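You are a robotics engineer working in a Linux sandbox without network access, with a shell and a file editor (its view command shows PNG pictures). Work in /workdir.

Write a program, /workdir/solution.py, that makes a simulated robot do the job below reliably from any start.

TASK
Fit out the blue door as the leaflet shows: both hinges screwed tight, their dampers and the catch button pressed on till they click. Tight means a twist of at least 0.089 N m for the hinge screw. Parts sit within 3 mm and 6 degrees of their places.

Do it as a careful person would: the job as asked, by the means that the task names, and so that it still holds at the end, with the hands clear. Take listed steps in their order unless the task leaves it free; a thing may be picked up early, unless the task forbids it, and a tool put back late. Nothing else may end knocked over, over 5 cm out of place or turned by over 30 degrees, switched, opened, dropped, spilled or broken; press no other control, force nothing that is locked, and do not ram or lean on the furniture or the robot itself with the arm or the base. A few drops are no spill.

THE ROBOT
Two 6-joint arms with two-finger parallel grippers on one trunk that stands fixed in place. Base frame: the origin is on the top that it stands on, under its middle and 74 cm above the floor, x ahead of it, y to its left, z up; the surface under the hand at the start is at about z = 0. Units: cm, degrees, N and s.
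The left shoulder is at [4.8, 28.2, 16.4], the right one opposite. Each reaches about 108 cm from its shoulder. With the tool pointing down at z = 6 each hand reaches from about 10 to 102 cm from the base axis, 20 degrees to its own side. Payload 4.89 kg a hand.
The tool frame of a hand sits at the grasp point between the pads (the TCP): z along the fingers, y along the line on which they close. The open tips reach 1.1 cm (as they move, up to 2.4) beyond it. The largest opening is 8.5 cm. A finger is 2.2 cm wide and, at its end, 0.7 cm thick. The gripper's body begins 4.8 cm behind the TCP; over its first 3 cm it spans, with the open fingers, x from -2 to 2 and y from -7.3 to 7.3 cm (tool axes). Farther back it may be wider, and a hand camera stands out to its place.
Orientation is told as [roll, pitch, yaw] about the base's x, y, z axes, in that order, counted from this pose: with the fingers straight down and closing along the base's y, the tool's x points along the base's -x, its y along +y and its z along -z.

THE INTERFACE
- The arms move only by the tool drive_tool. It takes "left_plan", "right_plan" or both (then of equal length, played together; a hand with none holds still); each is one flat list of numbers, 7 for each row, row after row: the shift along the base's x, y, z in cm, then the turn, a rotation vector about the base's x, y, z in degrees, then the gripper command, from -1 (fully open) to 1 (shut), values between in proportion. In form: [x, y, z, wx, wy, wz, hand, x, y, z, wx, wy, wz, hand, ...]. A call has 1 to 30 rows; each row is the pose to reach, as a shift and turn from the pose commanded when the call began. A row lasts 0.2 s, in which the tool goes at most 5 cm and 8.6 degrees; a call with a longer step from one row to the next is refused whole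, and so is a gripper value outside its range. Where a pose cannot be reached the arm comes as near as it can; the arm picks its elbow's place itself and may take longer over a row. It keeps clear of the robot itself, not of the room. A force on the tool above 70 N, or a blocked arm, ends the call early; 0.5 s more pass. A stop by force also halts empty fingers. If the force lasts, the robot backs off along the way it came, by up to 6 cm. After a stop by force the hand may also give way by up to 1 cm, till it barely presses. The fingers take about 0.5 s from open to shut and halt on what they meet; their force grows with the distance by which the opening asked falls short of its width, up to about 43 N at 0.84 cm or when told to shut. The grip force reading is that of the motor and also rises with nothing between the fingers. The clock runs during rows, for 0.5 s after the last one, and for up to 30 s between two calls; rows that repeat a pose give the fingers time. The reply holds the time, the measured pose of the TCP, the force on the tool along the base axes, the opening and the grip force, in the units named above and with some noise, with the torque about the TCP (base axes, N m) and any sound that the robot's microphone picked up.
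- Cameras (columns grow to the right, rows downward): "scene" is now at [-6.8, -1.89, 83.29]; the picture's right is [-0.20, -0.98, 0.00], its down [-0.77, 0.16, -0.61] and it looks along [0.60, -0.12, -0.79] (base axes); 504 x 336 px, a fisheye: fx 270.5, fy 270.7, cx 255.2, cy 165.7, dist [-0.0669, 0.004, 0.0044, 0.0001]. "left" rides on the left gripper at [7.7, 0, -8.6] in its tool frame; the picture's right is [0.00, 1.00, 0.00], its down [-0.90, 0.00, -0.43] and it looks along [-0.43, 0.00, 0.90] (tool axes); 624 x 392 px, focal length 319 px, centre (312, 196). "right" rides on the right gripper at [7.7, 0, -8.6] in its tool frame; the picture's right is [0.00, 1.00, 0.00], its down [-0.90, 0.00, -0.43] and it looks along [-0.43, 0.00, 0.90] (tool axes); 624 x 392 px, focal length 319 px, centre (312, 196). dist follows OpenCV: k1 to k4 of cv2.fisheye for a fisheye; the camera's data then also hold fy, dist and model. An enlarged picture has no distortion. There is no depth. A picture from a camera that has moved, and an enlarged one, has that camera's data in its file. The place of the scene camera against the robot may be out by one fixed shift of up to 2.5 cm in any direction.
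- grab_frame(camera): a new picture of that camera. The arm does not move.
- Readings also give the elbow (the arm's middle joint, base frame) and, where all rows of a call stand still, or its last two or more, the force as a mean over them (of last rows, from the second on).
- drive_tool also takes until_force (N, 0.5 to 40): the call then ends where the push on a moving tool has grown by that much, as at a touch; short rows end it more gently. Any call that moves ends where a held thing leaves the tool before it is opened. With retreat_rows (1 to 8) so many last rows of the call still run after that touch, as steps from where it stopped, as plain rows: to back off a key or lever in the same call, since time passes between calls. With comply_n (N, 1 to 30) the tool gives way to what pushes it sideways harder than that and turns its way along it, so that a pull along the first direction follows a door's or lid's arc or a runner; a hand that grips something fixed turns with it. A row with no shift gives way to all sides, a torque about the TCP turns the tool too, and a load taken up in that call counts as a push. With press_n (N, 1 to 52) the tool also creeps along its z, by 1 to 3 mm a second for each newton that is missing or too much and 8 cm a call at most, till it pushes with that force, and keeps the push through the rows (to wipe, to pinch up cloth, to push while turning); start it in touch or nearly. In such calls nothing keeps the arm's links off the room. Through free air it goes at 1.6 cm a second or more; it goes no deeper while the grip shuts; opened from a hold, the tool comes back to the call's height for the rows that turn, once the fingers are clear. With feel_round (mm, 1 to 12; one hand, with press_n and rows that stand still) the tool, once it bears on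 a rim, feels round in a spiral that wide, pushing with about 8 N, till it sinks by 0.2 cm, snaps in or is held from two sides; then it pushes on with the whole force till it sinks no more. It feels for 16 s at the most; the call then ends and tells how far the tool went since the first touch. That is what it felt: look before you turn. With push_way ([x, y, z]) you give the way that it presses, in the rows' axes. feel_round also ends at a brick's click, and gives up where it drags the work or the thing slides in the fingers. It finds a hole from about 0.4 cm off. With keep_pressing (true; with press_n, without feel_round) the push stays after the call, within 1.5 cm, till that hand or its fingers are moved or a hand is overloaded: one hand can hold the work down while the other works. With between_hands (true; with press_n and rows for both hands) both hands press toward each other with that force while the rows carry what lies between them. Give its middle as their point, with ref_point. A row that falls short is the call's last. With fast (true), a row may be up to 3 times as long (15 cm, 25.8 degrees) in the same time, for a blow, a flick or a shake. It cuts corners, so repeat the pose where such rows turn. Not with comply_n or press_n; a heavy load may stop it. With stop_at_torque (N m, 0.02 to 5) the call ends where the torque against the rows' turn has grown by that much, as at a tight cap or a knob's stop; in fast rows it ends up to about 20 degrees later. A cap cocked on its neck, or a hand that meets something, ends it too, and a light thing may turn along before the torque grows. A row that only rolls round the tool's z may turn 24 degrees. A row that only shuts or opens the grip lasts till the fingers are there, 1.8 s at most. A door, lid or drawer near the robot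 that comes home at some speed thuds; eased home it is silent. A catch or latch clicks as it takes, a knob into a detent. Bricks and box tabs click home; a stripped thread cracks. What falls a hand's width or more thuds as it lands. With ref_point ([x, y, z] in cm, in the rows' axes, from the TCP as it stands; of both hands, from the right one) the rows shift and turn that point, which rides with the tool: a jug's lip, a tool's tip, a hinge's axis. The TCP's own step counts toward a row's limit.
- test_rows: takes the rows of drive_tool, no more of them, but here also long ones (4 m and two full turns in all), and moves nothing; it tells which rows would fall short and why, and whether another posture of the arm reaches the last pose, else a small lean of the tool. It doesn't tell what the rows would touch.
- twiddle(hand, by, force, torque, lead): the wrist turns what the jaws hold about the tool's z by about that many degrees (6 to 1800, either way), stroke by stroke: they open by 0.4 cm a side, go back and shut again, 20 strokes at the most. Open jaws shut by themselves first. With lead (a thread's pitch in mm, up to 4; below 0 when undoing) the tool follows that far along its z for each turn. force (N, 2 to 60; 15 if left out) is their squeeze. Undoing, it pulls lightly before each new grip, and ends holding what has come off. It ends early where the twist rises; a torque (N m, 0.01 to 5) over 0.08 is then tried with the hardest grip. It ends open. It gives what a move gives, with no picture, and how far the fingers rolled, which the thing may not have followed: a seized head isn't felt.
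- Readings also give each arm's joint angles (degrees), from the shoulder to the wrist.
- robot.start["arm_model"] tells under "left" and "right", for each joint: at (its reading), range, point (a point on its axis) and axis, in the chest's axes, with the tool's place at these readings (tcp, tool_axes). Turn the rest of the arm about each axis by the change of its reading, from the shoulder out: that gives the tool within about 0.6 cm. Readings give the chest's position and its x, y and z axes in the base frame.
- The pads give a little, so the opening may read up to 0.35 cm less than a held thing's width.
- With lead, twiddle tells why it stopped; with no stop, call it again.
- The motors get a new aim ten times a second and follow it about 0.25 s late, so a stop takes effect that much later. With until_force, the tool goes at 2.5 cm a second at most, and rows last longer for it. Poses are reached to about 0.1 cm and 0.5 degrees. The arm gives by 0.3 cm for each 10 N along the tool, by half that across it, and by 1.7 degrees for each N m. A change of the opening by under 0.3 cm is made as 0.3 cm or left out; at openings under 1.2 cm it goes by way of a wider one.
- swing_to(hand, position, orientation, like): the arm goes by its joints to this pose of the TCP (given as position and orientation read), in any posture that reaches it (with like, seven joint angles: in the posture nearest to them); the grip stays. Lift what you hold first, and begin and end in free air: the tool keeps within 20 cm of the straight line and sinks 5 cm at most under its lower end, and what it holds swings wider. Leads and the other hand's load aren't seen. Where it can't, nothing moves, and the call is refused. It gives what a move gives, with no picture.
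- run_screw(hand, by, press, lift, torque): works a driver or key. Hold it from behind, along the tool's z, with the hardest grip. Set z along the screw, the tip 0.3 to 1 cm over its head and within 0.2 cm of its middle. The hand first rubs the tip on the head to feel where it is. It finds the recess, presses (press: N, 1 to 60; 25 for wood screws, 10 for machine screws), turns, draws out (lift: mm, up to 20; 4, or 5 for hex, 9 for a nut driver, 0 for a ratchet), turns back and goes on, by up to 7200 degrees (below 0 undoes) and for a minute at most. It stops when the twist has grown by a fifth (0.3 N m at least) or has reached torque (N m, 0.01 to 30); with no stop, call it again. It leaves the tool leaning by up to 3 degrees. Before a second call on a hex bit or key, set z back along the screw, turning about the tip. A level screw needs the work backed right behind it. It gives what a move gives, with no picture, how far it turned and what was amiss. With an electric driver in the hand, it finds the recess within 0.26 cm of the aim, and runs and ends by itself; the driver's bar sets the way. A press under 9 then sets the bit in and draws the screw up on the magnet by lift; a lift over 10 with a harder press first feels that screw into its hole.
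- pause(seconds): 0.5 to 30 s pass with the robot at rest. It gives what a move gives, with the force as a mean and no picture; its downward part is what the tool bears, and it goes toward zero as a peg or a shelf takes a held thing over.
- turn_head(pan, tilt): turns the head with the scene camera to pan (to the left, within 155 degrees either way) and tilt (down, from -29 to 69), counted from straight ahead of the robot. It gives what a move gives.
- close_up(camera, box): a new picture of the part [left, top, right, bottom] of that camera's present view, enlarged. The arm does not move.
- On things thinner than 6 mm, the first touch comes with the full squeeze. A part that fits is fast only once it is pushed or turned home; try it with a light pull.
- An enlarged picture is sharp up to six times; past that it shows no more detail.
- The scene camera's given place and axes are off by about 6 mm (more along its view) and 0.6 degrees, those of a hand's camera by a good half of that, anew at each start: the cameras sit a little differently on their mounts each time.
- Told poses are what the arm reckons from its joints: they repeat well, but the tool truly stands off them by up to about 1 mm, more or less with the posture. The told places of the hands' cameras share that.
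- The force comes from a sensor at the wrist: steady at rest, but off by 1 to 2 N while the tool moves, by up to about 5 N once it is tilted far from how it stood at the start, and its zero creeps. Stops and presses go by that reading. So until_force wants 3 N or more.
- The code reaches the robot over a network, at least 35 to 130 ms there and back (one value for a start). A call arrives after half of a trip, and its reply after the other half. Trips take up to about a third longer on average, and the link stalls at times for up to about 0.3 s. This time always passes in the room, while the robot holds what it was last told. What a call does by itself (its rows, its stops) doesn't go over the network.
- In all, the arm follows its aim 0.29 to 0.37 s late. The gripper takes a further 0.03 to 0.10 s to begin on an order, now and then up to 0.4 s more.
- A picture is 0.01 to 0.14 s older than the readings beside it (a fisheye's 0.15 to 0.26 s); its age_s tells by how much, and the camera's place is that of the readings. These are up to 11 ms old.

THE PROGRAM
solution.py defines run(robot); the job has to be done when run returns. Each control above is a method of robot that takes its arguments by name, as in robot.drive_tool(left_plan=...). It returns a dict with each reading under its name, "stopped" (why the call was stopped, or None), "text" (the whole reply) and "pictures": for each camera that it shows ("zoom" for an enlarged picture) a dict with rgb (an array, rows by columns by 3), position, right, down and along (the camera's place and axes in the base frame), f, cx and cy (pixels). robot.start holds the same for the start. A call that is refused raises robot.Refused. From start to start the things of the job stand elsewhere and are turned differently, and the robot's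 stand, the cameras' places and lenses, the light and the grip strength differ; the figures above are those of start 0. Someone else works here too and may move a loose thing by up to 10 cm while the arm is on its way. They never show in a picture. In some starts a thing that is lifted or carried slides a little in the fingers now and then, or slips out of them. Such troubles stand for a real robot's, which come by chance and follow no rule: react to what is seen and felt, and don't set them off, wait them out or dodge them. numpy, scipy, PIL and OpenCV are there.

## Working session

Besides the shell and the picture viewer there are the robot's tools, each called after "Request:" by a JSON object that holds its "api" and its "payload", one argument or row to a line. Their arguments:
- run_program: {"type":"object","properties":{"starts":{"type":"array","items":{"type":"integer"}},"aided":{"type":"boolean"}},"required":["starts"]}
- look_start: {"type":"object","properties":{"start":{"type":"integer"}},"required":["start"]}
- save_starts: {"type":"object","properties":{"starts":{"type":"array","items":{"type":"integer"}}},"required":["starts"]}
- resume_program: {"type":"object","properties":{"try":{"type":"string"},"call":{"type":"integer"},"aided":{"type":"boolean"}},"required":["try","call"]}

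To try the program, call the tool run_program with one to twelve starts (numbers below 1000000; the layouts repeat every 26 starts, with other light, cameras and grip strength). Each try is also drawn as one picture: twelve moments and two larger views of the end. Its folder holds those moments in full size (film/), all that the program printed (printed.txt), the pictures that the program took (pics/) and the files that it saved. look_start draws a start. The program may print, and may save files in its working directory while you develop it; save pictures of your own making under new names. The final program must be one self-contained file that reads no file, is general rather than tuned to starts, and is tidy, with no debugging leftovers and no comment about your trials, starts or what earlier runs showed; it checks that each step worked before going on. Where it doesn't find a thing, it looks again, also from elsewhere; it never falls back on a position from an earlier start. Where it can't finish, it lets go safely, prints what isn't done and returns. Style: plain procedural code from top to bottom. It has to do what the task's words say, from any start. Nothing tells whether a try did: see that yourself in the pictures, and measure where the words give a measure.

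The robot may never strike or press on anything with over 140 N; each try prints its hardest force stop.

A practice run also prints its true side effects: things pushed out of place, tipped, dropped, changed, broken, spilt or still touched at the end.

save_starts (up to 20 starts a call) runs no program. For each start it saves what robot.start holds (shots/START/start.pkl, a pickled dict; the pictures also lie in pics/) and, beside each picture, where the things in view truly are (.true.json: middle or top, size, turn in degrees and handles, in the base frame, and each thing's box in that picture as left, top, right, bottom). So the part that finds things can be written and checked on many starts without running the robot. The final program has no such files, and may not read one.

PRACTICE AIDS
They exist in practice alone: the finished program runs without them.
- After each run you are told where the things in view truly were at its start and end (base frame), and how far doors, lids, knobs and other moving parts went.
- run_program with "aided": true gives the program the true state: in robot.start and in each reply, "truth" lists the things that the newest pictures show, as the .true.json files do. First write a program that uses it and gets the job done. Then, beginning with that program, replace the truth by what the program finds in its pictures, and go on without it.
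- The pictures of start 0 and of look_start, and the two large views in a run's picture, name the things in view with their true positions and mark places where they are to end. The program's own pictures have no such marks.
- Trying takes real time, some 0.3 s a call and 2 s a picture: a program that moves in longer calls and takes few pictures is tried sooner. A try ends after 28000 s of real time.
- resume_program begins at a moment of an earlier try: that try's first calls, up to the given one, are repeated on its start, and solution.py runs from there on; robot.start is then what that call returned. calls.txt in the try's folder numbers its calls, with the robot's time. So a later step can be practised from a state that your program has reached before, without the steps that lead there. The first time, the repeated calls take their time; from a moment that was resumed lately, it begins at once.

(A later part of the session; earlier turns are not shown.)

```bash
cd /workdir; cat src/3arm.py; cat dev/hooks.py; cat dev/build.sh; cat dev/resume.py
```

```text
# ---------------------------------------------------------------- the hands

DOWN = np.diag([-1.0, 1.0, -1.0])
WIDEST = 8.5
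OTHER = {"left": "right", "right": "left"}
SIDE = {"left": 1, "right": -1}
HIGH = 35.0
ROUGH = 1.0
POLE = [-2.0, 0.0]

# A finger, counted from the middle of its pad's front edge, and the rest of the hand in the tool frame.
PAD = block((-1.1, 1.1), (0, 0.75), (-3.75, 0))
KNUCKLE = np.vstack([block((-0.75, 0.75), (0.7, 1.4), (-3.75, -0.6)), block((-1.4, 1.4), (0.2, 3.2), (-5.8, -4.2))])
LINKS = np.vstack([block((-1.9, 1.9), (0, 3.4), (-6, -5.5)), block((-1.9, 1.9), (0, 5.7), (-10, -8.6))])
BODY = [lathe((4.3, -6.3), (4.3, -18)), block((4, 10.3), (-2.2, 2.2), (-12, -7.2)), block((-6.3, -4), (-2.2, 2.2), (-12, -7.3))]
FINGER_SKIN = np.vstack([skin(block((-1.1, 1.1), (0, 0.75), (-1.5, 0)), 0.3), skin(PAD, 0.6), skin(KNUCKLE, 0.5), skin(LINKS, 1.5)])
BODY_SKIN = np.vstack([skin(b, 2.0) for b in BODY])

state = {}


def call(name, **arguments):
    """Use one of the robot's controls. A refused call has moved nothing and counts as stopped."""
    try:
        reply = getattr(state["robot"], name)(**arguments)
    except state["robot"].Refused as refusal:
        return {"stopped": "refused", "text": str(refusal)}
    if "left_position" in reply:
        state["reply"] = reply
        state["clicks"] += any(line.startswith("heard") and ("snap" in line or "click" in line) for line in reply["text"].split("\n"))
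    return reply


def reading(hand, name):
    return np.array(state["reply"][f"{hand}_{name}"], float)


def tool(hand):
    R = Rotation.from_euler("xyz", reading(hand, "orientation"), degrees=True).as_matrix()
    return pose(R @ DOWN, reading(hand, "position") + state["offset"][hand])


def tip_length(opening):
    """How far the fingertips reach beyond the tool point."""
    return np.sqrt(5.749 ** 2 - (opening / 2 - 0.57) ** 2) - 3.3


def both_fingers(points, opening):
    finger = points + [0, opening / 2, tip_length(opening)]
    return [finger, finger * [1, -1, 1]]


def hand_cloud(opening):
    return np.vstack(both_fingers(FINGER_SKIN, opening) + [BODY_SKIN])


def facing(yaw, pitch=0.0):
    """The hand pointing down, turned about the vertical; pitch lifts the camera's side."""
    return turn(yaw * Z) @ turn(pitch * Y) @ DOWN


def swing(a, b):
    """The shortest turn that takes direction a to b, as a rotation vector."""
    axis = np.cross(a, b)
    return axis * angle(a, b) / np.linalg.norm(axis) if np.linalg.norm(axis) > 1e-9 else angle(a, b) * Y


def lean_and_twist(R):
    """Split an orientation into a twist about the vertical and a lean that follows it."""
    lean = swing(-Z, R[:, 2])
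    return lean, turn_vector(turn(-lean) @ R @ DOWN)[2]

# ---------------------------------------------------------------- room to move

def add_thing(kind, T, **facts):
    state["things"].append({"kind": kind, "pose": T, "shape": SHAPES.get(kind), **facts})
    return state["things"][-1]


def forget(thing):
    state["things"] = [t for t in state["things"] if t is not thing]


def known(kind):
    return [t for t in state["things"] if t["kind"] == kind]


def door():
    return known("door")[0]


def nearer_first(point):
    return ["left", "right"] if point[1] > door()["pose"][1, 3] else ["right", "left"]


def obstacles(skip=None, shrink=0.0):
    return [placed(s, t["pose"], shrink) for t in state["things"] if t is not skip for s in t["shape"]["solids"]]


def clearance(clouds, solids, enough=2.0):
    """The least gap between each cloud of points and the solids or the table. Heights are well known, so they count threefold."""
    gaps = np.minimum(3 * clouds[..., 2].min(1), enough)
    low, high = clouds.min((0, 1)) - enough, clouds.max((0, 1)) + enough
    for body in solids:
        a, b = body["points"].min(0), body["points"].max(0)
        if (a > high).any() or (b < low).any():
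            continue
        margin = np.array([enough, enough, enough / 3])
        which, index = np.nonzero(((clouds > a - margin) & (clouds < b + margin)).all(2))
        planes = body["planes"] / np.linalg.norm(body["planes"][:, :3] * [1, 1, 1 / 3], axis=1, keepdims=True)
        np.minimum.at(gaps, which, (clouds[which, index] @ planes[:, :3].T + planes[:, 3]).max(1))
    return gaps


def clouds_at(poses, cloud):
    poses = np.array(poses)
    return cloud @ poses[:, :3, :3].transpose(0, 2, 1) + poses[:, None, :3, 3]


def arm_pose(hand, joints):
    """Pose of the tool at these joint angles, with each joint's point and axis."""
    model = state["robot"].start["arm_model"][hand]
    T = shift(state["robot"].start["chest position"])
    points, axes = [], []
    for i in (0, 1, 3, 4, 5, 6):
        point, axis = np.array(model["point"][i]), unit(model["axis"][i])
        points.append(apply(T, point))
        axes.append(T[:3, :3] @ axis)
        R = turn(axis * (joints[i] - model["at"][i]))
        T = T @ pose(R, point - R @ point)
    return T @ pose(np.array(model["tool_axes"]).T, model["tcp"]), np.array(points), np.array(axes)


def solve_joints(hand, T, joints):
    """Joint angles near the given ones that put the tool at T; None if there are none."""
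    joints = joints.copy()
    for _ in range(20):
        now, points, axes = arm_pose(hand, joints)
        error = np.r_[T[:3, 3] - now[:3, 3], 20 * cv2.Rodrigues(T[:3, :3] @ now[:3, :3].T)[0][:, 0]]
        if np.linalg.norm(error) < 0.2:
            return joints
        J = np.c_[np.cross(axes, now[:3, 3] - points), 20 * axes].T
        step = np.degrees(np.linalg.solve(J.T @ J + np.eye(6), J.T @ error))
        joints[[0, 1, 3, 4, 5, 6]] += step / max(1, np.abs(step).max() / 20)
    return None


def along(*corners):
    return np.vstack([np.linspace(a, b, 6) for a, b in zip(corners, corners[1:])])


def arm_lines(hand, joints):
    """Points along the base and upper arm, the forearm, the wrist and the hand."""
    T, (base, shoulder, elbow, first, second, _), _ = arm_pose(hand, joints)
    return (along(base * [1, 1, 0], base, shoulder, elbow + shoulder - base), along(elbow, first),
            along(first, second, apply(T, -24.2 * Z), apply(T, -8 * Z)), apply(T, [[0, 0, 2], [7.7, 0, -9.5]]))


def apart(a, b):
    return np.linalg.norm(a[:, None] - b[None], axis=2).min()


def posture_is_clear(hand, joints, tall):
    """Whether the joints are in range and the links keep off the robot, the table and the tall solids."""
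    limits = np.array(state["robot"].start["arm_model"][hand]["range"])
    if (joints < limits[:, 0] + [2, 2, 0, 12, 2, 2, 3]).any() or (joints > limits[:, 1] - [2, 2, 0, 2, 2, 2, 3]).any():
        return False
    trunk, forearm, wrist, ends = arm_lines(hand, joints)
    links = np.vstack([forearm, wrist[:12]])
    return (apart(trunk, wrist) > 14.6 and apart(trunk, ends) > 12.4 and links[:, 2].min() > 11
            and apart(state["resting"][OTHER[hand]], np.vstack([forearm, wrist, ends])) > 17
            and np.linalg.norm(np.vstack([trunk, links, ends])[:, :2] - POLE, axis=1).min() > 16
            and all((links @ s["planes"][:, :3].T + s["planes"][:, 3]).max(1).min() > 9 for s in tall))


def line(A, B, long_way=False, pace=1.0):
    """Poses from A to B, a row apart."""
    (lean_a, twist_a), (lean_b, twist_b) = lean_and_twist(A[:3, :3]), lean_and_twist(B[:3, :3])
    twist = (twist_b - twist_a + 180) % 360 - 180
    twist -= 360 * np.sign(twist) * long_way
    n = int(max(np.linalg.norm(B[:3, 3] - A[:3, 3]) / 4, (np.linalg.norm(lean_b - lean_a) + abs(twist)) / 8) / pace) + 1
    return [pose(turn(lean_a + s * (lean_b - lean_a)) @ turn((twist_a + s * twist) * Z) @ DOWN, A[:3, 3] + s * (B[:3, 3] - A[:3, 3]))
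            for s in np.arange(1, n + 1) / n]


def follow(hand, poses, check_all=True):
    """Whether the arm can take these poses, one after the other, from where it stands."""
    tall = [placed(s, t["pose"]) for t in state["things"] if t["kind"] == "leaflet" for s in t["shape"]["solids"]]
    joints = reading(hand, "joint angles")
    for i in range((len(poses) - 1) % 2, len(poses), 2):
        joints = solve_joints(hand, poses[i], joints)
        if joints is None or ((check_all or i == len(poses) - 1) and not posture_is_clear(hand, joints, tall)):
            return False
    return True


def windings(hand, T):
    """The ways round, short (False) or long (True), by which the wrist reaches T."""
    return (long_way for long_way in (False, True) if follow(hand, line(state["aim"][hand], T, long_way, 2.0), False))


def allowed(hand, poses):
    """Whether the robot, too, finds every pose in reach."""
    some = [poses[i] for i in np.unique(np.linspace(0, len(poses) - 1, 30).astype(int))]
    plan = rows(state["aim"][hand], some, state["opening"][hand])
    plan = plan[np.linalg.norm(plan[:, 3:6], axis=1) < 300]
    return "every row is in reach" in call("test_rows", **{hand + "_plan": plan.ravel().tolist()})["text"]


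def raised(T, height):
    return shift(max(height - T[2, 3], 0) * Z) @ T


def route(hand, T, then=None):
    """Poses that take the hand up, across and down to T clear of everything, so that it can go on to then; None if there are none."""
    A, load, solids = state["aim"][hand], state["load"][hand], obstacles()
    cloud = hand_cloud(state["opening"][hand])
    if load:
        cloud = np.vstack([cloud] + [apply(load["held"], s["points"]) for s in load["shape"]["solids"]])
    if clearance(clouds_at([T], cloud), solids)[0] < 0:
        return None
    for long_way in windings(hand, T):
        for detour, height in itertools.product((False, True), (0, 6, 8, 11, 15, 22, HIGH)):
            up, over = raised(A, height), raised(T, height)
            across = line(up, over, long_way)
            if detour:
                first, last = (pose(E[:3, :3], [40, 10 * SIDE[hand], E[2, 3]]) for E in (up, over))
                across = line(up, first) + line(first, last, long_way) + line(last, over)
            if clearance(clouds_at([up] + across, cloud) - 0.5 * Z, solids).min() < 1.5:
                continue
            poses = (line(A, up, pace=0.5) + [up] if up[2, 3] > A[2, 3] else []) + across
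            poses += [over] + line(over, T, pace=0.5) if over[2, 3] > T[2, 3] else []
            if follow(hand, poses) and (then is None or follow(hand, poses + [then], False)) and allowed(hand, poses):
                return poses
    return None

# ---------------------------------------------------------------- moving

def rows(start, poses, opening):
    """The rows that lead from start through the poses; their turns run on past half a turn."""
    plan = [np.zeros(7)]
    for T in poses:
        vector = turn_vector(T[:3, :3] @ start[:3, :3].T)
        if np.linalg.norm(vector - plan[-1][3:6]) > 180:
            vector -= 360 * unit(vector)
        plan.append(np.r_[T[:3, 3] - start[:3, 3], vector, 1 - 2 * opening / WIDEST])
    return np.array(plan[1:])


def play(hand, poses, **options):
    """Drive through the poses. Rows count from the pose last commanded, which a stop or a push leaves unknown."""
    reply = call("drive_tool", **{hand + "_plan": rows(state["aim"][hand], poses, state["opening"][hand]).ravel().tolist()}, **options)
    reply["stopped"] = reply["stopped"] or ("out of reach" if "out of reach" in reply["text"] else None)
    state["aim"][hand] = tool(hand) if reply["stopped"] or "press_n" in options else poses[-1]
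    return reply


def difference(A, B):
    """How far two poses are apart, in cm and in degrees."""
    return np.linalg.norm(A[:3, 3] - B[:3, 3]), np.linalg.norm(turn_vector(A[:3, :3] @ B[:3, :3].T))


def drive(hand, poses):
    """Play the poses in calls of a length that is allowed, and correct what is left over. Tells whether the tool got there."""
    T = poses[-1]
    for part in np.array_split(np.array(poses + [T, T]), (len(poses) + 1) // 20 + 1):
        if play(hand, part)["stopped"]:
            return False
    far, askew = difference(tool(hand), T)
    if far > 0.22 or askew > 0.9:
        state["aim"][hand] = tool(hand)
        if far < 1.5 and askew < 4:
            play(hand, [T, T])
            far, askew = difference(tool(hand), T)
    return far < 0.35 and askew < 1.5


def move(hand, T):
    return drive(hand, line(state["aim"][hand], T, pace=0.5))


def lower(hand, T, force):
    """Go slowly to T, making up for how far the fingertips stand off their aim, and stop at a touch. Returns how far short of T they are."""
    tips = tip_length(state["opening"][hand]) * Z
    state["aim"][hand] = shift(apply(tool(hand), tips) - apply(state["aim"][hand], tips)) @ state["aim"][hand]
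    start = state["aim"][hand][:3, 3]
    steps = np.linspace(start, T[:3, 3], min(27, int(np.linalg.norm(T[:3, 3] - start) / 0.12) + 1) + 1)[1:]
    play(hand, [pose(T[:3, :3], p) for p in steps] + [T, T], until_force=force)
    return np.linalg.norm(apply(tool(hand), tips) - apply(T, tips))


def rise(hand, height):
    return move(hand, shift(height * Z) @ state["aim"][hand])


def roll(hand, degrees, step, sink=0.0, **options):
    """Turn the hand about its own axis, so many degrees a row, as it sinks. Tells whether it was stopped."""
    start, n = state["aim"][hand], int(abs(degrees) / step) + 1
    return bool(play(hand, [shift(-sink * s * Z) @ start @ spin(-degrees * s * Z) for s in np.arange(1, n + 1) / n], **options)["stopped"])


def set_fingers(hand, opening):
    state["opening"][hand] = opening
    play(hand, [state["aim"][hand]] * 3)
    return float(reading(hand, "width"))


def rest_pose(hand):
    return pose(facing(0), [36, 52 * SIDE[hand], HIGH + 2])


def park(hand):
    """Take a hand out of the other's way."""
    if difference(state["aim"][hand], rest_pose(hand))[0] < 2:
        return True
    for _ in range(3):
        poses = route(hand, rest_pose(hand))
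        if poses and drive(hand, poses):
            return True
        rise(hand, 4)
    return False


def travel(hand, T, then=None):
    """Go to T by a clear route, with the other hand out of the way. Tells whether the tool got there."""
    park(OTHER[hand])
    poses = route(hand, T, then)
    return poses is not None and drive(hand, poses)

import pickle, time, re, os
np.set_printoptions(suppress=True, linewidth=200, precision=3)
def record(view, rgb):
    n = state["shots"] = state.get("shots", 0) + 1
    view["n"] = n
    d = {k: v for k, v in view.items() if k in ("hand", "tool", "opening", "camera", "f", "centre")}
    d["tag"] = state.get("tag", "")
    d["jpg"] = cv2.imencode(".png", rgb[..., ::-1])[1]
    pickle.dump(d, open("v%03d_%s.pkl" % (n, d["tag"]), "wb"))
    note("   view", n, d["tag"])
def tag(t): state["tag"] = t
_call = call
_log = open("log.txt", "w")
_t0 = time.time()
def note(*a): print(*a, file=_log, flush=True)
def checkpoint(name, **extra):
    d = {k: v for k, v in state.items() if k not in ("robot", "reply")}
    d["last"] = {k: v for k, v in state["reply"].items() if k != "pictures"}
    d["start"] = {k: v for k, v in state["robot"].start.items()}
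    d["start"]["pictures"] = {k: {**p, "rgb": np.zeros(p["rgb"].shape[:2] + (0,))} for k, p in d["start"]["pictures"].items()}
    pickle.dump((d, extra), open("ck%04d_%s.pkl" % (state.get("calls", 0), name), "wb"))
    note("CHECKPOINT", state.get("calls", 0), name, "real %.0f cpu %.0f" % (time.time() - _t0, time.process_time()))
def call(name, **arguments):
    try: reply = _call(name, **arguments)
    except Exception as e:
        note("REFUSED", name, e); raise
    if reply.get("stopped") == "refused":
        note("REFUSED", name, reply["text"]); return reply
    state["calls"] = state.get("calls", 0) + 1
    if name == "test_rows":
        if "every row is in reach" not in reply["text"]: note("NOREACH", state["calls"], reply["text"].replace("\n", " | ")[:500])
    elif name != "close_up":
        h = arguments.get("hand") or ("left" if "left_plan" in arguments else "right")
        opts = {k: v for k, v in arguments.items() if "plan" not in k}
        extra = [l for l in reply["text"].split("\n") if l.startswith("heard") or not ("joints allow" in l or any(l.startswith(p) for p in ("left_", "right_", "clock", "chest", "head")))]
        if h + "_position" in reply:
            note(state["calls"], state.get("tag", ""), h[0], "t", reply["clock"], "n", len(arguments.get(h + "_plan", [])) // 7, opts or "", "p", np.round(tool(h)[:3, 3], 2), "o", reply[h + "_orientation"], "F", reply[h + "_contact_force"],
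             "Tq", reply[h + "_torque"], "w", reply[h + "_width"], "g", reply[h + "_finger_force"], "J", np.round(reply[h + "_joint angles"]).astype(int), "|", reply["stopped"] or "", " ".join(extra)[:300])
    return reply
#!/bin/bash
cd /workdir; cat src/[1-8]*.py dev/hooks.py "$@" > solution.py; python3 -m py_compile solution.py && echo built
# usage: resume.py checkpoint.pkl  -> builds solution.py that goes on from that checkpoint (call number in its name)
import sys, base64, zlib, subprocess
blob = base64.b85encode(zlib.compress(open(sys.argv[1], 'rb').read(), 9)).decode()
extra = open(sys.argv[2]).read() if len(sys.argv) > 2 else ''
open('/tmp/res.py', 'w').write('''
import base64, zlib
BLOB = %r
class Proxy:
    def __init__(self, robot, start): self.__dict__.update(r=robot, start=start)
    def __getattr__(self, n): return getattr(self.r, n)
def restore(robot):
    d, extra = pickle.loads(zlib.decompress(base64.b85decode(BLOB)))
    start = d.pop("start")
    state.update(d); state.update(robot=Proxy(robot, start))
    for t in state["things"]: t["shape"] = SHAPES[t["kind"]]
    state["reply"] = robot.start if "left_position" in robot.start else state.get("last")
    return extra
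def run(robot):
    extra = restore(robot)
    if "part" in extra:
        if settle(**extra):
            attach(extra["part"], extra["seat"]); state["step"] = state.get("step", 0) + 1
    steps = list(STEPS)[state.get("step", len(fitted())):][:LIMIT]
    while steps and do_step(*steps[0]):
        print(steps[0][0], "done", state["reply"]["clock"])
        steps.pop(0); state["step"] = state.get("step", 0) + 1
    for hand in SIDE: park(hand)
    checkpoint("end")
    print("Not done:", [s[0] for s in steps])
LIMIT = 13
''' % blob + extra)
subprocess.run(['/workdir/dev/build.sh', '/tmp/res.py'])
```

```bash
cd /workdir; cat src/7grip.py src/2models.py src/4look.py; ls runs | tail -15; cat dev/notes.sh dev/calls.sh
```

```text
# ---------------------------------------------------------------- choosing a grasp

def askew_holds(T):
    """Holds on a lying screw from every side: with the pads on both ends, or, as a last resort, on one end alone."""
    points, ways = np.vstack([s["points"] for s in SCREW["solids"]]), []
    for askew in range(15, 166, 5):
        way, across = (T[:3, :3].T @ turn(a * Z) @ T[:3, 0] for a in (askew, askew + 90))
        depth, side = points @ way, points @ across
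        ends = [side[depth < depth.min() + 0.07], side[depth > depth.max() - 0.07]]
        low, high = max(e.min() for e in ends) - 0.9, min(e.max() for e in ends) + 0.9
        middle = way * (depth.min() + depth.max()) / 2 + across * (low + high) / 2
        ways.append((T, middle, way, np.ptp(depth), (high - low) / 2, ROUGH + abs(np.sin(np.radians(2 * askew))) / 2 + 0.3))
        if askew % 15 == 0:
            ways.append((T, middle, way, np.ptp(depth), np.ptp(side) / 2 + 0.7, ROUGH + 4))
    return ways


def holds(part):
    """Ways to hold a part: its pose, the middle between the pads and the line of closing in its frame,
    the width, how far the pads may be off centre, and a cost."""
    kind, T = part["kind"], part["pose"]
    if kind == "hinge":
        return [(T, [x, 0, 1.1], Y, 1.4, 0, (x - 3.2) / 8) for x in (3.2, 4.2, 5.4)] + [(T, [-0.5, y, 0.1], X, 1.8, 0.3, ROUGH) for y in (2.9, -2.9)]
    if kind == "damper":
        return [(T, [x, 0, 1.35], Y, 2.3, 0, abs(x) / 3) for x in (0, 0.7, -0.7)] + [(T, [-0.45, 0, 1.35], X, 3.9, 0.7, ROUGH)]
    head = ([0, 0, 0.16], X, 0.88, 0.85, 0) if kind == "screw" else ([0, 0, 0.5], X, 2.0, 0.75, 0)
    upright = abs(T[2, 2]) > 0.85
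    level = unit(np.cross(T[:3, 2], X if upright else Z))
    T = pose(np.c_[level, np.cross(T[:3, 2], level), T[:3, 2]], T[:3, 3])
    turns = [T @ spin(a * Z) for a in range(0, 180, 15)] if upright else [T]
    ways = [(P, *head) for P in turns]
    if kind == "screw" and T[2, 2] < -0.3:
        ways += [(P, [0, 0, -0.65], X, 0.49, 0.85, ROUGH) for P in turns]
    return ways + (askew_holds(T) if kind == "screw" and not upright else [])


def grasps(part):
    """The grasps of a part that keep clear of everything else, the best first."""
    depths = {"hinge": (0.45, 0.15), "damper": (0.45, 0.2), "button": (0.3, 0.05), "screw": (0.27, 0.1)}[part["kind"]]
    others, found = obstacles(part), []
    for (T, middle, way, width, leeway, cost), depth in itertools.product(holds(part), depths):
        y = T[:3, :3] @ way
        if abs(y[2]) > 0.7:
            continue
        up = unit(Z - y[2] * y)
        pitches = (0, 15, -15) if cost > ROUGH else (0, 10, -10, 20, -20, 30, -30, 40, -40, 45, 50, 55, 60)
        choices = [(flip, pitch, part_off * leeway) for flip, pitch, part_off in itertools.product((1, -1), pitches, (0, 0.5, -0.5, 0.8, -0.8, 1, -1) if leeway else (0,))
                   if pitch * part_off < 30]
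        poses = []
        for flip, pitch, offset in choices:
            R = np.c_[np.cross(flip * y, -up), flip * y, -up] @ turn(pitch * Y)
            poses.append(pose(R, apply(T, middle) - R @ [offset, 0, tip_length(width) - depth]))
        shut = clouds_at(poses, hand_cloud(width))
        room = clearance(shut, others, 0.6)
        keep = np.flatnonzero((room > 0.07) & (clearance(shut, [placed(s, T, 0.03) for s in part["shape"]["solids"]], 0.1) > -0.03))
        for slack in (0.5, 0.27) if len(keep) else ():
            wide = clouds_at([poses[i] for i in keep], hand_cloud(width + 2 * slack))
            gaps = np.min([room[keep]] + [clearance(wide + d * up, others, 0.6) for d in (0, 0.8, 2)], axis=0)
            found += [{"cost": cost + 3 * (depths[0] - depth) + abs(choices[i][1]) / 100 + choices[i][2] ** 2 / 3 - 2 * gap - slack + 0.03 / gap ** 2,
                       "tool": poses[i], "held": inverse(poses[i]) @ T, "contact": apply(inverse(poses[i]) @ T, middle),
                       "width": width, "opening": width + 2 * slack, "up": up, "rough": cost >= ROUGH or depth < 0.12, "gap": gap}
                      for i, gap in zip(keep, gaps) if gap > 0.07]
    for grasp in found:
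        grasp["cost"] += sum(np.linalg.norm((grasp["tool"] - T) * [5, 5, 5, 1]) < 3 for T in state["failed"])
    return sorted(found, key=lambda g: g["cost"])


def in_reach(hand, poses):
    """Whether the hand can come down to the first of these poses and go on through the others."""
    above = raised(poses[0], 9)
    return any(all(follow(hand, line(state["aim"][hand], above, long_way, 2.0) + [T], False) for T in poses) for long_way in windings(hand, above))


def best_place(part, grasp, places, hand, limit=np.inf):
    """Of the places, the one to which a hand best brings a part that it holds so, with its cost; None if there is none.

    A place is a cost and the poses that the part is to go through there.
    """
    back = inverse(grasp["held"])
    ends = [(cost + 2 * (1 + (poses[0] @ back)[2, 2]), poses) for cost, poses in places if (poses[0] @ back)[2, 2] < -0.7]
    ends = [(cost, poses) for cost, poses in ends if cost < limit]
    if not ends:
        return None
    cloud = apply(back, hand_cloud(grasp["width"] + 0.7))
    gaps = clearance(clouds_at(np.concatenate([poses for _, poses in ends]), cloud), obstacles(part), 0.6).reshape(len(ends), -1).min(1)
    ranked = sorted(((cost + 0.6 - gap, poses) for (cost, poses), gap in zip(ends, gaps) if gap > 0.2), key=lambda r: r[0])
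    return next(((cost, poses) for cost, poses in ranked[:12] if cost < limit and in_reach(hand, [P @ back for P in poses])), None)


def choose(part, options, places, hand):
    """The best grasp from which the hand can bring the part to one of the places; None if there is none."""
    best, least = None, np.inf
    for grasp in options:
        if grasp["cost"] > least:
            break
        end = best_place(part, grasp, places, hand, least - grasp["cost"] - 0.05)
        if end and in_reach(hand, [grasp["tool"]]):
            best, least = {**grasp, "hand": hand}, grasp["cost"] + end[0]
    return best


def free_spot(part, hand):
    """A point of the door where there is room to lay a part down."""
    others = [middle_of(t["kind"], t["pose"]) for t in state["things"] if t["kind"] in PARTS and t is not part]
    return max((apply(door()["pose"], [-4.5, y * SIDE[hand], 0]) for y in (6, -6, 10)), key=lambda p: min([np.linalg.norm(p - q) for q in others] + [7]))


def resting_places(part, hand):
    """How a part can be laid down on the door so that it is easier to take: head or top toward the arm, or upward."""
    kind, spot = part["kind"], free_spot(part, hand)
    tilts = {"screw": {0: 0, LYING: 1, 100: 3, 120: 5}, "button": {0: 0, 90: 2, 105: 4}, "damper": {0: 0, 90: 2, -90: 2}, "hinge": {17: 0}}[kind]
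    ways = [(turn(tilt * (Y if kind == "hinge" else -X)), cost) for tilt, cost in tilts.items()] + [(holds(part)[0][0][:3, :3], 8)]
    places = []
    for (R, cost), yaw in itertools.product(ways, range(0, 360, 20)):
        R = turn(yaw * Z) @ R
        T = pose(R, spot - R @ PARTS[kind][1])
        astray = np.linalg.norm(R[:2, 2]) - R[:2, 2] @ (turn(75 * SIDE[hand] * Z) @ X)[:2]
        places.append((cost + 2 * astray, [shift((DOOR_TOP - lowest(kind, T)) * Z) @ T]))
    return places


def plan(part, goals):
    """A grasp that takes the part straight to one of its goals, or else one that lays it down for a better grasp."""
    options, hands = grasps(part), nearer_first(part["pose"][:3, 3])
    firm = [g for g in options if not g["rough"] and g["gap"] > 0.15]
    if part["kind"] == "screw":
        firm = [g for g in firm if angle(g["held"][:3, 2], MOUNT[:3, 3] - g["contact"]) > 28]
    tries = [(hand, direct) for hand in hands for direct in (True, False)]
    for hand, direct in sorted(tries, key=lambda t: not t[1]) if part.get("laid") else tries:
        grasp = choose(part, firm, goals, hand) if direct else choose(part, options, resting_places(part, hand), hand)
        if grasp:
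            return {**grasp, "direct": direct}
    return None

# ---------------------------------------------------------------- the parts, in cm

# The door's frame lies in the middle of its top, with x toward the edge that takes the hinges.
CUPS = [np.array([9.75, y, 0.0]) for y in (8.5, -8.5)]
FLANGE_HOLES = [np.array([-0.55, y, 0.0]) for y in (2.6, -2.6)]
BUTTON_HOLE = np.array([-9.2, 0.0, 0.0])
DOOR_TOP, BOARD_TOP = 1.8, 0.9
DOOR = shape([block((-12, 12), (-14.9, 14.9), (-DOOR_TOP, 0))],
             holes=[circle(1.755, -0.09, *c[:2]) for c in CUPS] + [circle(0.51, -0.06, *BUTTON_HOLE[:2])]
             + [circle(0.21, -0.09, *(c + h)[:2]) for c in CUPS for h in FLANGE_HOLES], sunk=0.2)
DOOR_FACE = shape([block((-11.6, 11.6), (-14.5, 14.5), (-0.02, 0))])
DOOR_MARKS = shape([block((-0.25, 1.25), (-5.6, 5.6), (-0.02, 0))] + [lathe((r, -0.02), (r, 0), x=p[0], y=p[1]) for r, p in
                   [(1.85, c) for c in CUPS] + [(0.6, BUTTON_HOLE)] + [(0.3, c + h) for c in CUPS for h in FLANGE_HOLES]])

# The hinge's frame lies in the cup's middle, level with the underside of the flanges, with x along the arm.
HINGE = shape([lathe((1.62, -1.15), (1.72, -1.05), (1.72, 0.2)),
               block((-1.4, 0.4), (1.66, 3.55), (0, 0.21)), block((-1.4, 0.4), (-3.55, -1.66), (0, 0.21)),
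               block((-0.4, 1.1), (-0.555, 0.555), (-0.3, 0.92), 0.18), block((1.06, 1.9), (-0.665, 0.665), (0.25, 1.22), 0.15),
               block((1.83, 7.18), (-0.7, 0.7), (0.64, 1.66), 0.06)],
              rims=[circle(1.49, 0.2), circle(0.305, 1.68, 6.6)] + [circle(r, z, *h[:2]) for h in FLANGE_HOLES for r, z in ((0.35, 0.21), (0.28, 0.13))],
              sunk=0.1)

# The damper stands on z = 0 with its plunger toward -x.
DAMPER = shape([block((-1.5, 1.5), (-1.15, 1.15), (0.78, 1.9), 0.2),
                apply(spin(-90 * Y), lathe((0.25, 1.4), (0.25, 2.41))) + 1.35 * Z,
                block((-1.5, 1.5), (0.76, 1.15), (0, 0.8), 0.06), block((-1.5, 1.5), (-1.15, -0.76), (0, 0.8), 0.06)])

# The frames of the screw and the button lie under their heads, with z away from the shank.
SCREW = shape([lathe((0.44, 0), (0.44, 0.32), (0.38, 0.4), (0.28, 0.44)), lathe((0.18, -1.2), (0.245, -1.13), (0.245, 0))])
LYING = 79.0
BUTTON = shape([lathe((1.0, 0), (1.0, 0.81), (0.91, 0.9)), lathe((0.41, -1.0), (0.49, -0.92), (0.49, 0))], rims=[circle(0.755, 0.96)])

# The boards, the driver and the leaflet have their frames on the table. The leaflet's foot runs along y, and it leans toward +x.
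BOARD = block((-13.5, 13.5), (-11, 11), (0, BOARD_TOP))
BARE_BOARD = shape([BOARD])
HINGE_BOARD = shape([BOARD] + [lathe((2.3, BOARD_TOP), (2.3, 2.1), x=-7.5, y=y) for y in (4.8, -4.8)])
SCREW_BOARD = shape([BOARD, block((7.9, 10.1), (-6.35, 6.35), (BOARD_TOP, 1.5)), lathe((1.15, BOARD_TOP), (1.15, 2.0), x=2.0, y=5.55)])
DRIVER = shape([apply(spin(-90 * X), lathe((1.3, -0.8), (1.8, 1.8), (1.8, 4.2), (1.0, 5.0))) + 1.65 * Z, block((-0.4, 0.4), (-4.8, -0.8), (0, 1.6))])
BOARD_LABEL = shape([block((-13.15, -11.9), (-4.65, 4.65), (BOARD_TOP - 0.02, BOARD_TOP))])
LEAFLET = shape([np.array([[x, y, z] for x, z in ((0, 0), (0, 0.4), (14.5, 26.8), (19.3, 26.8), (19.3, 0)) for y in (-21, 21)], float)])
LEAFLET_FOOT = shape([np.array([[x, y, z] for x, z in ((0, 0), (0, 0.3), (2.0, 3.7), (2.0, 0)) for y in (-21, 21)], float)])
BEFORE_LEAFLET = shape([block((-2, 2), (-27, 27), (0, 1))])
SHAPES = {"door": DOOR, "hinge board": HINGE_BOARD, "screw board": SCREW_BOARD, "driver": DRIVER, "leaflet": LEAFLET,
          "hinge": HINGE, "screw": SCREW, "damper": DAMPER, "button": BUTTON}
# How many there are of each part, its middle, and how far round that a picture of it should reach.
PARTS = {"hinge": (2, [2.72, 0, 0.25], 6.0), "damper": (2, [-0.45, 0, 0.95], 3.2), "button": (1, [0, 0, 0], 2.4), "screw": (4, [0, 0, -0.38], 2.0)}

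# ---------------------------------------------------------------- looking

MOUNT = pose(np.array([[0, 1, 0], [-0.9027, 0, -0.4303], [-0.4303, 0, 0.9027]]).T, [7.67, 0, -8.62])


def snap(hand, point, radius):
    """An enlarged picture from a hand's camera that shows radius cm around a point."""
    lens, camera = state["robot"].start["pictures"][hand], tool(hand) @ state["mount"][hand]
    size = np.array(lens["rgb"].shape[1::-1])
    seen = apply(inverse(camera), point)
    half = size / size[1] * np.clip(lens["f"] * radius / seen[2], size[1] / 12, size[1] / 2)
    middle = np.clip(seen[:2] / seen[2] * lens["f"] + [lens["cx"], lens["cy"]], half, size - half)
    picture = call("close_up", camera=hand, box=[int(round(b)) for b in (*(middle - half), *(middle + half))])["pictures"]["zoom"]
    view = {"hand": hand, "tool": tool(hand), "opening": float(reading(hand, "width")), "camera": camera, "f": picture["f"],
            "centre": np.array([picture["cx"], picture["cy"]]) - 0.5, "tones": tones(picture["rgb"]), "slopes": {}}
    record(view, picture["rgb"])  # DEV
    return view


def screened(views, own=None):
    """The views, with the fingers and the known things but one as screens that hide what lies behind them."""
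    result = []
    for view in views:
        to_camera, load = inverse(view["camera"]), state["load"][view["hand"]]
        bodies = [placed(solid(f), to_camera @ view["tool"]) for part in (PAD, KNUCKLE, LINKS) for f in both_fingers(part, view["opening"])]
        things = [(t, t["pose"]) for t in state["things"]] + ([(load, view["tool"] @ load["held"])] if load else [])
        bodies += [placed(s, to_camera @ T, 0.04) for t, T in things if t is not own for s in t["shape"]["solids"]]
        outlines = [pixels(view, np.maximum(b["points"], [-np.inf, -np.inf, 1])) for b in bodies]
        result.append({**view, "screens": [b["planes"] for b, uv in zip(bodies, outlines)
                                           if (uv.max(0) > 0).all() and (uv.min(0) < view["tones"].shape[1::-1]).all()]})
    return result


def slant(azimuth, tilt):
    """The line of sight of a camera that stands toward azimuth, so many degrees off the vertical."""
    return turn(azimuth * Z) @ turn(tilt * Y) @ -Z


def look(hand, point, radius, ray, distance, yaw=None):
    """A picture of a point along a ray, past the fingers; None if the hand cannot get there."""
    yaw = lean_and_twist(state["aim"][hand][:3, :3])[1] if yaw is None else yaw
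    for twist in yaw + np.array([0, 45, -45, 90, -90, 135, -135, 180]):
        R = facing(twist, 11.4 - np.degrees(np.arctan2(ray @ turn(twist * Z) @ X, -ray[2])))
        if travel(hand, pose(R, point - distance * ray - R @ state["mount"][hand][:3, 3])):
            return snap(hand, point, radius)
    return None


def look_round(hand, point, radius, first):
    """Pictures of a point from three sides, avoiding those from which a fixed thing hides it."""
    distance = max(20, 4.2 * radius)
    walls = [placed(s, t["pose"]) for t in state["things"] if t["kind"] in ("door", "driver", "leaflet") for s in t["shape"]["solids"]]
    views = []
    for side in first + np.array([0, 120, 240]):
        for aside, tilt in ((0, 26), (30, 26), (-30, 26), (0, 16), (55, 26), (-55, 26), (0, 6)):
            ray = slant(side + aside, tilt)
            if any(hidden(s["planes"], point - distance * ray, point[None], 0.05)[0] for s in walls):
                continue
            view = look(hand, point, radius, ray, distance)
            if view:
                views.append(view)
                break
    return views


def overview(aside=0.0, yaw=0.0):
    """Pictures of the whole table from high above."""
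    views = []
    for hand, side in SIDE.items():
        for x, y in ((25, 42), (40, 42), (55, 42), (55, 14), (40, 14), (25, 14)):
            views.append(look(hand, np.array([x + aside, (y + aside) * side, 0]), 15, -Z, 46, yaw))
    return [v for v in views if v]


def calibrate(hand, is_first):
    """Learn how a camera sits on its hand from pictures of the door's holes, and bring both hands to one frame."""
    side, views = SIDE[hand], []
    near, far = CUPS[::side]
    for spot, yaw, azimuth, tilt, distance in ((near, 0, 0, 0, 20), (near, -85, 95, 16, 17), (near, -140, 40, 18, 17), (far, -85, 60, 5, 20),
                                               (far, 0, 180, 30, 18), (far, 85, 265, 25, 18), (near, 85, 200, 20, 17), (BUTTON_HOLE, 0, 0, 12, 20)):
        views.append(look(hand, apply(door()["pose"], spot), 2.8, slant(azimuth * side, tilt), distance, yaw * side))
    views.append(look(hand, door()["pose"][:3, 3], 20, -Z, 40, 0))
    views = [v for v in views if v]

    def place(x, view):
        return inverse(view["tool"] @ MOUNT @ nudge(x[6:])) @ door()["pose"] @ nudge(x[:6])

    x, share = align([(DOOR, v, place) for v in views], [0.5, 0.5, 0.03, 0.01, 0.01, 1.5] + [0.5] * 6,
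                     [1, 0.7, 0.5, 0.3, 0.2, 0.12, 0.08, 0.06], 0.06)
    note("cal", hand, len(views), x, share)  # DEV
    seen = door()["pose"] @ nudge(x[:6])
    if is_first:
        door()["pose"] = pose(seen[:3, :3], [*seen[:2, 3], DOOR_TOP])
    state["mount"][hand] = MOUNT @ nudge(x[6:])
    state["offset"][hand] = door()["pose"][:3, 3] - seen[:3, 3]
    state["aim"][hand] = shift(state["offset"][hand]) @ state["aim"][hand]


def wake(robot):
    """Set up the state and lift both hands above everything on the table."""
    state.update(robot=robot, reply=robot.start, things=[], failed=[], lost=False, clicks=0, surveys=0, aim={}, resting={})
    for name, value in (("opening", WIDEST), ("mount", MOUNT), ("offset", np.zeros(3)), ("load", None)):
        state[name] = dict.fromkeys(SIDE, value)
    for hand in SIDE:
        state["aim"][hand] = tool(hand)
        state["resting"][hand] = np.vstack(arm_lines(hand, solve_joints(hand, rest_pose(hand), reading(hand, "joint angles"))))
        move(hand, raised(tool(hand), HIGH + 2))
047_start5
047_start7
047_start8
047_start9
048_start3
049_start104
049_start106
049_start110
049_start111
049_start112
049_start113
049_start115
049_start120
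049_start122
049_start125
#!/bin/bash
grep -vE "^[0-9]+ |^   view|^$|^cand|^door|^leaflet|^driver|^board|^dict_keys" /workdir/runs/$1/log.txt | sed 's/  */ /g' | cut -c1-${2:-150}
#!/bin/bash
# calls.sh try from to
awk -v a=$2 -v b=$3 '/^[0-9]+ /{n=$1} n>=a && n<=b' /workdir/runs/$1/log.txt | sed 's/  */ /g; s/ J \[[^]]*\]//; s/\[ /[/g; s/ \]/]/g; s/stopped in row/STOP/; s/(.... hand)//; s/(..... hand)//' | cut -c1-${4:-200}
```

```bash
cd /workdir; cat dev/tz.py; cat dev/tq.py; python3 dev/tq.py 049_start110 | head -70; ls runs/049_start110 | grep ck
```

```text
import sys,re,glob,numpy as np
rec=[]
for r in sys.argv[1:]:
    groups=[];last=None;zt=None
    for l in open('/workdir/runs/%s/log.txt'%r):
        m=re.match(r'(\d+) (\w+) (\w) t \S+ n (\d+) (.*?)p \[(.*?)\] o \[(.*?)\] F \[(.*?)\] Tq \[(.*?)\] w (\S+) g (\S+) J.*?\|(.*)',l)
        if m:
            q=dict(c=int(m[1]),tag=m[2],h=m[3],n=int(m[4]),opt=m[5],z=float(m[6].split()[2]),yaw=float(m[7].split(',')[2]),w=float(m[10]),g=float(m[11]),stop='stopped in' in m[12],fz=float(m[8].split(',')[2]),hard='passed its limit' in m[12])
            if q['tag']=='tighten' and groups: groups[-1][2].append(q)
            last=q
        if l.startswith('flange'): groups.append((last['z'],float(l.split()[1]),[],last['fz']))
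    for zt,fl,rows,fz in groups:
        st=[i for i,q in enumerate(rows) if i and q['n']>=11 and rows[i-1]['g']>10]
        for k,i in enumerate(st):
            q,p=rows[i],rows[i-1]
            laterfree=any('torque' in rows[j]['opt'] and not rows[j]['stop'] for j in st[k+1:])
            kind='slip' if q['w']<.5 else 'hard' if q['hard'] else 'false' if q['stop'] and laterfree else 'stop' if q['stop'] else 'free' if 'torque' in q['opt'] else 'final'
            rec.append((p['z']-zt,p['z']-zt+fl,kind,r,fl))
        for i,q in enumerate(rows):
            if i and q['n']==3 and q['g']>10 and q['w']<.5: rec.append((rows[i-1]['z']-zt,rows[i-1]['z']-zt+fl,'slip',r,fl))
for col,name in ((0,'above touch'),(1,'above nominal')):
    print(name)
    for lo in np.arange(-.15,.25,.025):
        ks=[x[2] for x in rec if lo-1e-6<=x[col]<lo+.025-1e-6]
        if ks: print('%.3f'%lo,{k:ks.count(k) for k in sorted(set(ks))})
import sys,re,glob,numpy as np
for r in sys.argv[1:]:
    rows=[]
    for l in open('/workdir/runs/%s/log.txt'%r):
        m=re.match(r'(\d+) tighten (\w) t \S+ n (\d+) (.*?)p \[(.*?)\] o \[(.*?)\] F \[(.*?)\] Tq \[(.*?)\] w (\S+) g (\S+) J.*?\|(.*)',l)
        if m: rows.append(dict(c=int(m[1]),h=m[2],n=int(m[3]),opt=m[4],yaw=float(m[6].split(',')[2]),tq=float(m[8].split(',')[2]),w=float(m[9]),g=float(m[10]),stop='stopped in' in m[11],fz=float(m[7].split(',')[2])))
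    out=[];prev=None
    for i,q in enumerate(rows):
        if prev and q['c']-prev['c']>5: print(r,prev['h'],' '.join(out)); out=[]
        if 'torque' in q['opt']: out.append('%d%s'%(abs((q['yaw']-prev['yaw']+180)%360-180),'S' if q['stop'] else ''))
        elif q['n']==11 and q['g']>10: out.append('FINAL g%.0f tq %.2f fz %.1f (before %.2f after %.2f)'%(q['g'],q['tq'],q['fz'],prev['tq'],rows[i+1]['tq']))
        elif q['g']>10 and q['w']<.5: out.append('slip')
        prev=q
    if out: print(r,prev['h'],' '.join(out))
049_start110 l 70 69 70 70 21S 54S 0S FINAL g45 tq 0.08 fz 0.4 (before 0.06 after 0.01) FINAL g44 tq 0.08 fz 0.0 (before 0.00 after 0.01)
049_start110 l 69 69 70 69 53S 20S FINAL g45 tq 0.10 fz 0.2 (before 0.02 after 0.02) FINAL g45 tq 0.15 fz 0.4 (before 0.02 after 0.02)
049_start110 r 40S 70 70 31S
049_start110 r 69 69 61S 69 2S 37S FINAL g45 tq 0.08 fz 0.0 (before -0.02 after 0.01) FINAL g45 tq 0.06 fz 0.3 (before 0.01 after 0.01)
049_start110 r 38S 70 69 69 70 42S 30S FINAL g44 tq 0.05 fz 0.2 (before 0.03 after 0.00) FINAL g45 tq 0.05 fz -0.3 (before 0.03 after 0.00)
ck0214_hinge.pkl
ck0241_hinge.pkl
ck0258_hinge.pkl
ck0357_fast.pkl
ck0367_hinge.pkl
ck0395_fast.pkl
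ck0405_screw.pkl
ck0428_screw.pkl
ck0529_screw.pkl
ck0552_screw.pkl
ck0584_screw.pkl
ck0614_screw.pkl
ck0636_screw.pkl
ck0667_home.pkl
ck0718_home.pkl
ck0770_home.pkl
ck0819_home.pkl
ck0867_home.pkl
ck0918_home.pkl
ck0954_home.pkl
ck1002_home.pkl
ck1047_home.pkl
ck1100_damper.pkl
ck1130_fast.pkl
ck1158_damper.pkl
ck1186_fast.pkl
ck1213_button.pkl
ck1249_button.pkl
ck1273_button.pkl
ck1300_fast.pkl
ck1330_end.pkl
v103_check_hinge.pkl
v104_check_hinge.pkl
v105_check_hinge.pkl
v106_check_hinge.pkl
v114_check_hinge.pkl
v115_check_hinge.pkl
v116_check_hinge.pkl
v117_check_hinge.pkl
v179_check_screw.pkl
v180_check_screw.pkl
v181_check_screw.pkl
v182_check_screw.pkl
v183_check_screw.pkl
v184_check_screw.pkl
v185_check_screw.pkl
v186_check_screw.pkl
v187_check_screw.pkl
v188_check_screw.pkl
v189_check_screw.pkl
v190_check_screw.pkl
v191_check_screw.pkl
v192_check_screw.pkl
v193_check_screw.pkl
v194_check_screw.pkl
v195_check_screw.pkl
v196_check_screw.pkl
v197_check_screw.pkl
v198_check_screw.pkl
v199_check_screw.pkl
v200_check_screw.pkl
v201_check_screw.pkl
v202_check_screw.pkl
v203_check_screw.pkl
v204_check_screw.pkl
v205_check_screw.pkl
v206_check_screw.pkl
v207_check_screw.pkl
v208_check_screw.pkl
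v209_check_screw.pkl
v210_check_screw.pkl
v211_check_screw.pkl
v212_check_screw.pkl
v213_check_screw.pkl
v214_check_screw.pkl
v222_check_damper.pkl
v223_check_damper.pkl
v224_check_damper.pkl
v225_check_damper.pkl
v226_check_damper.pkl
v227_check_damper.pkl
v228_check_damper.pkl
v229_check_damper.pkl
v237_check_damper.pkl
v238_check_damper.pkl
v239_check_damper.pkl
v240_check_damper.pkl
v241_check_damper.pkl
v242_check_damper.pkl
v243_check_damper.pkl
v244_check_damper.pkl
v263_check_button.pkl
v264_check_button.pkl
v265_check_button.pkl
v266_check_button.pkl
v267_check_button.pkl
v268_check_button.pkl
v269_check_button.pkl
v270_check_button.pkl
```

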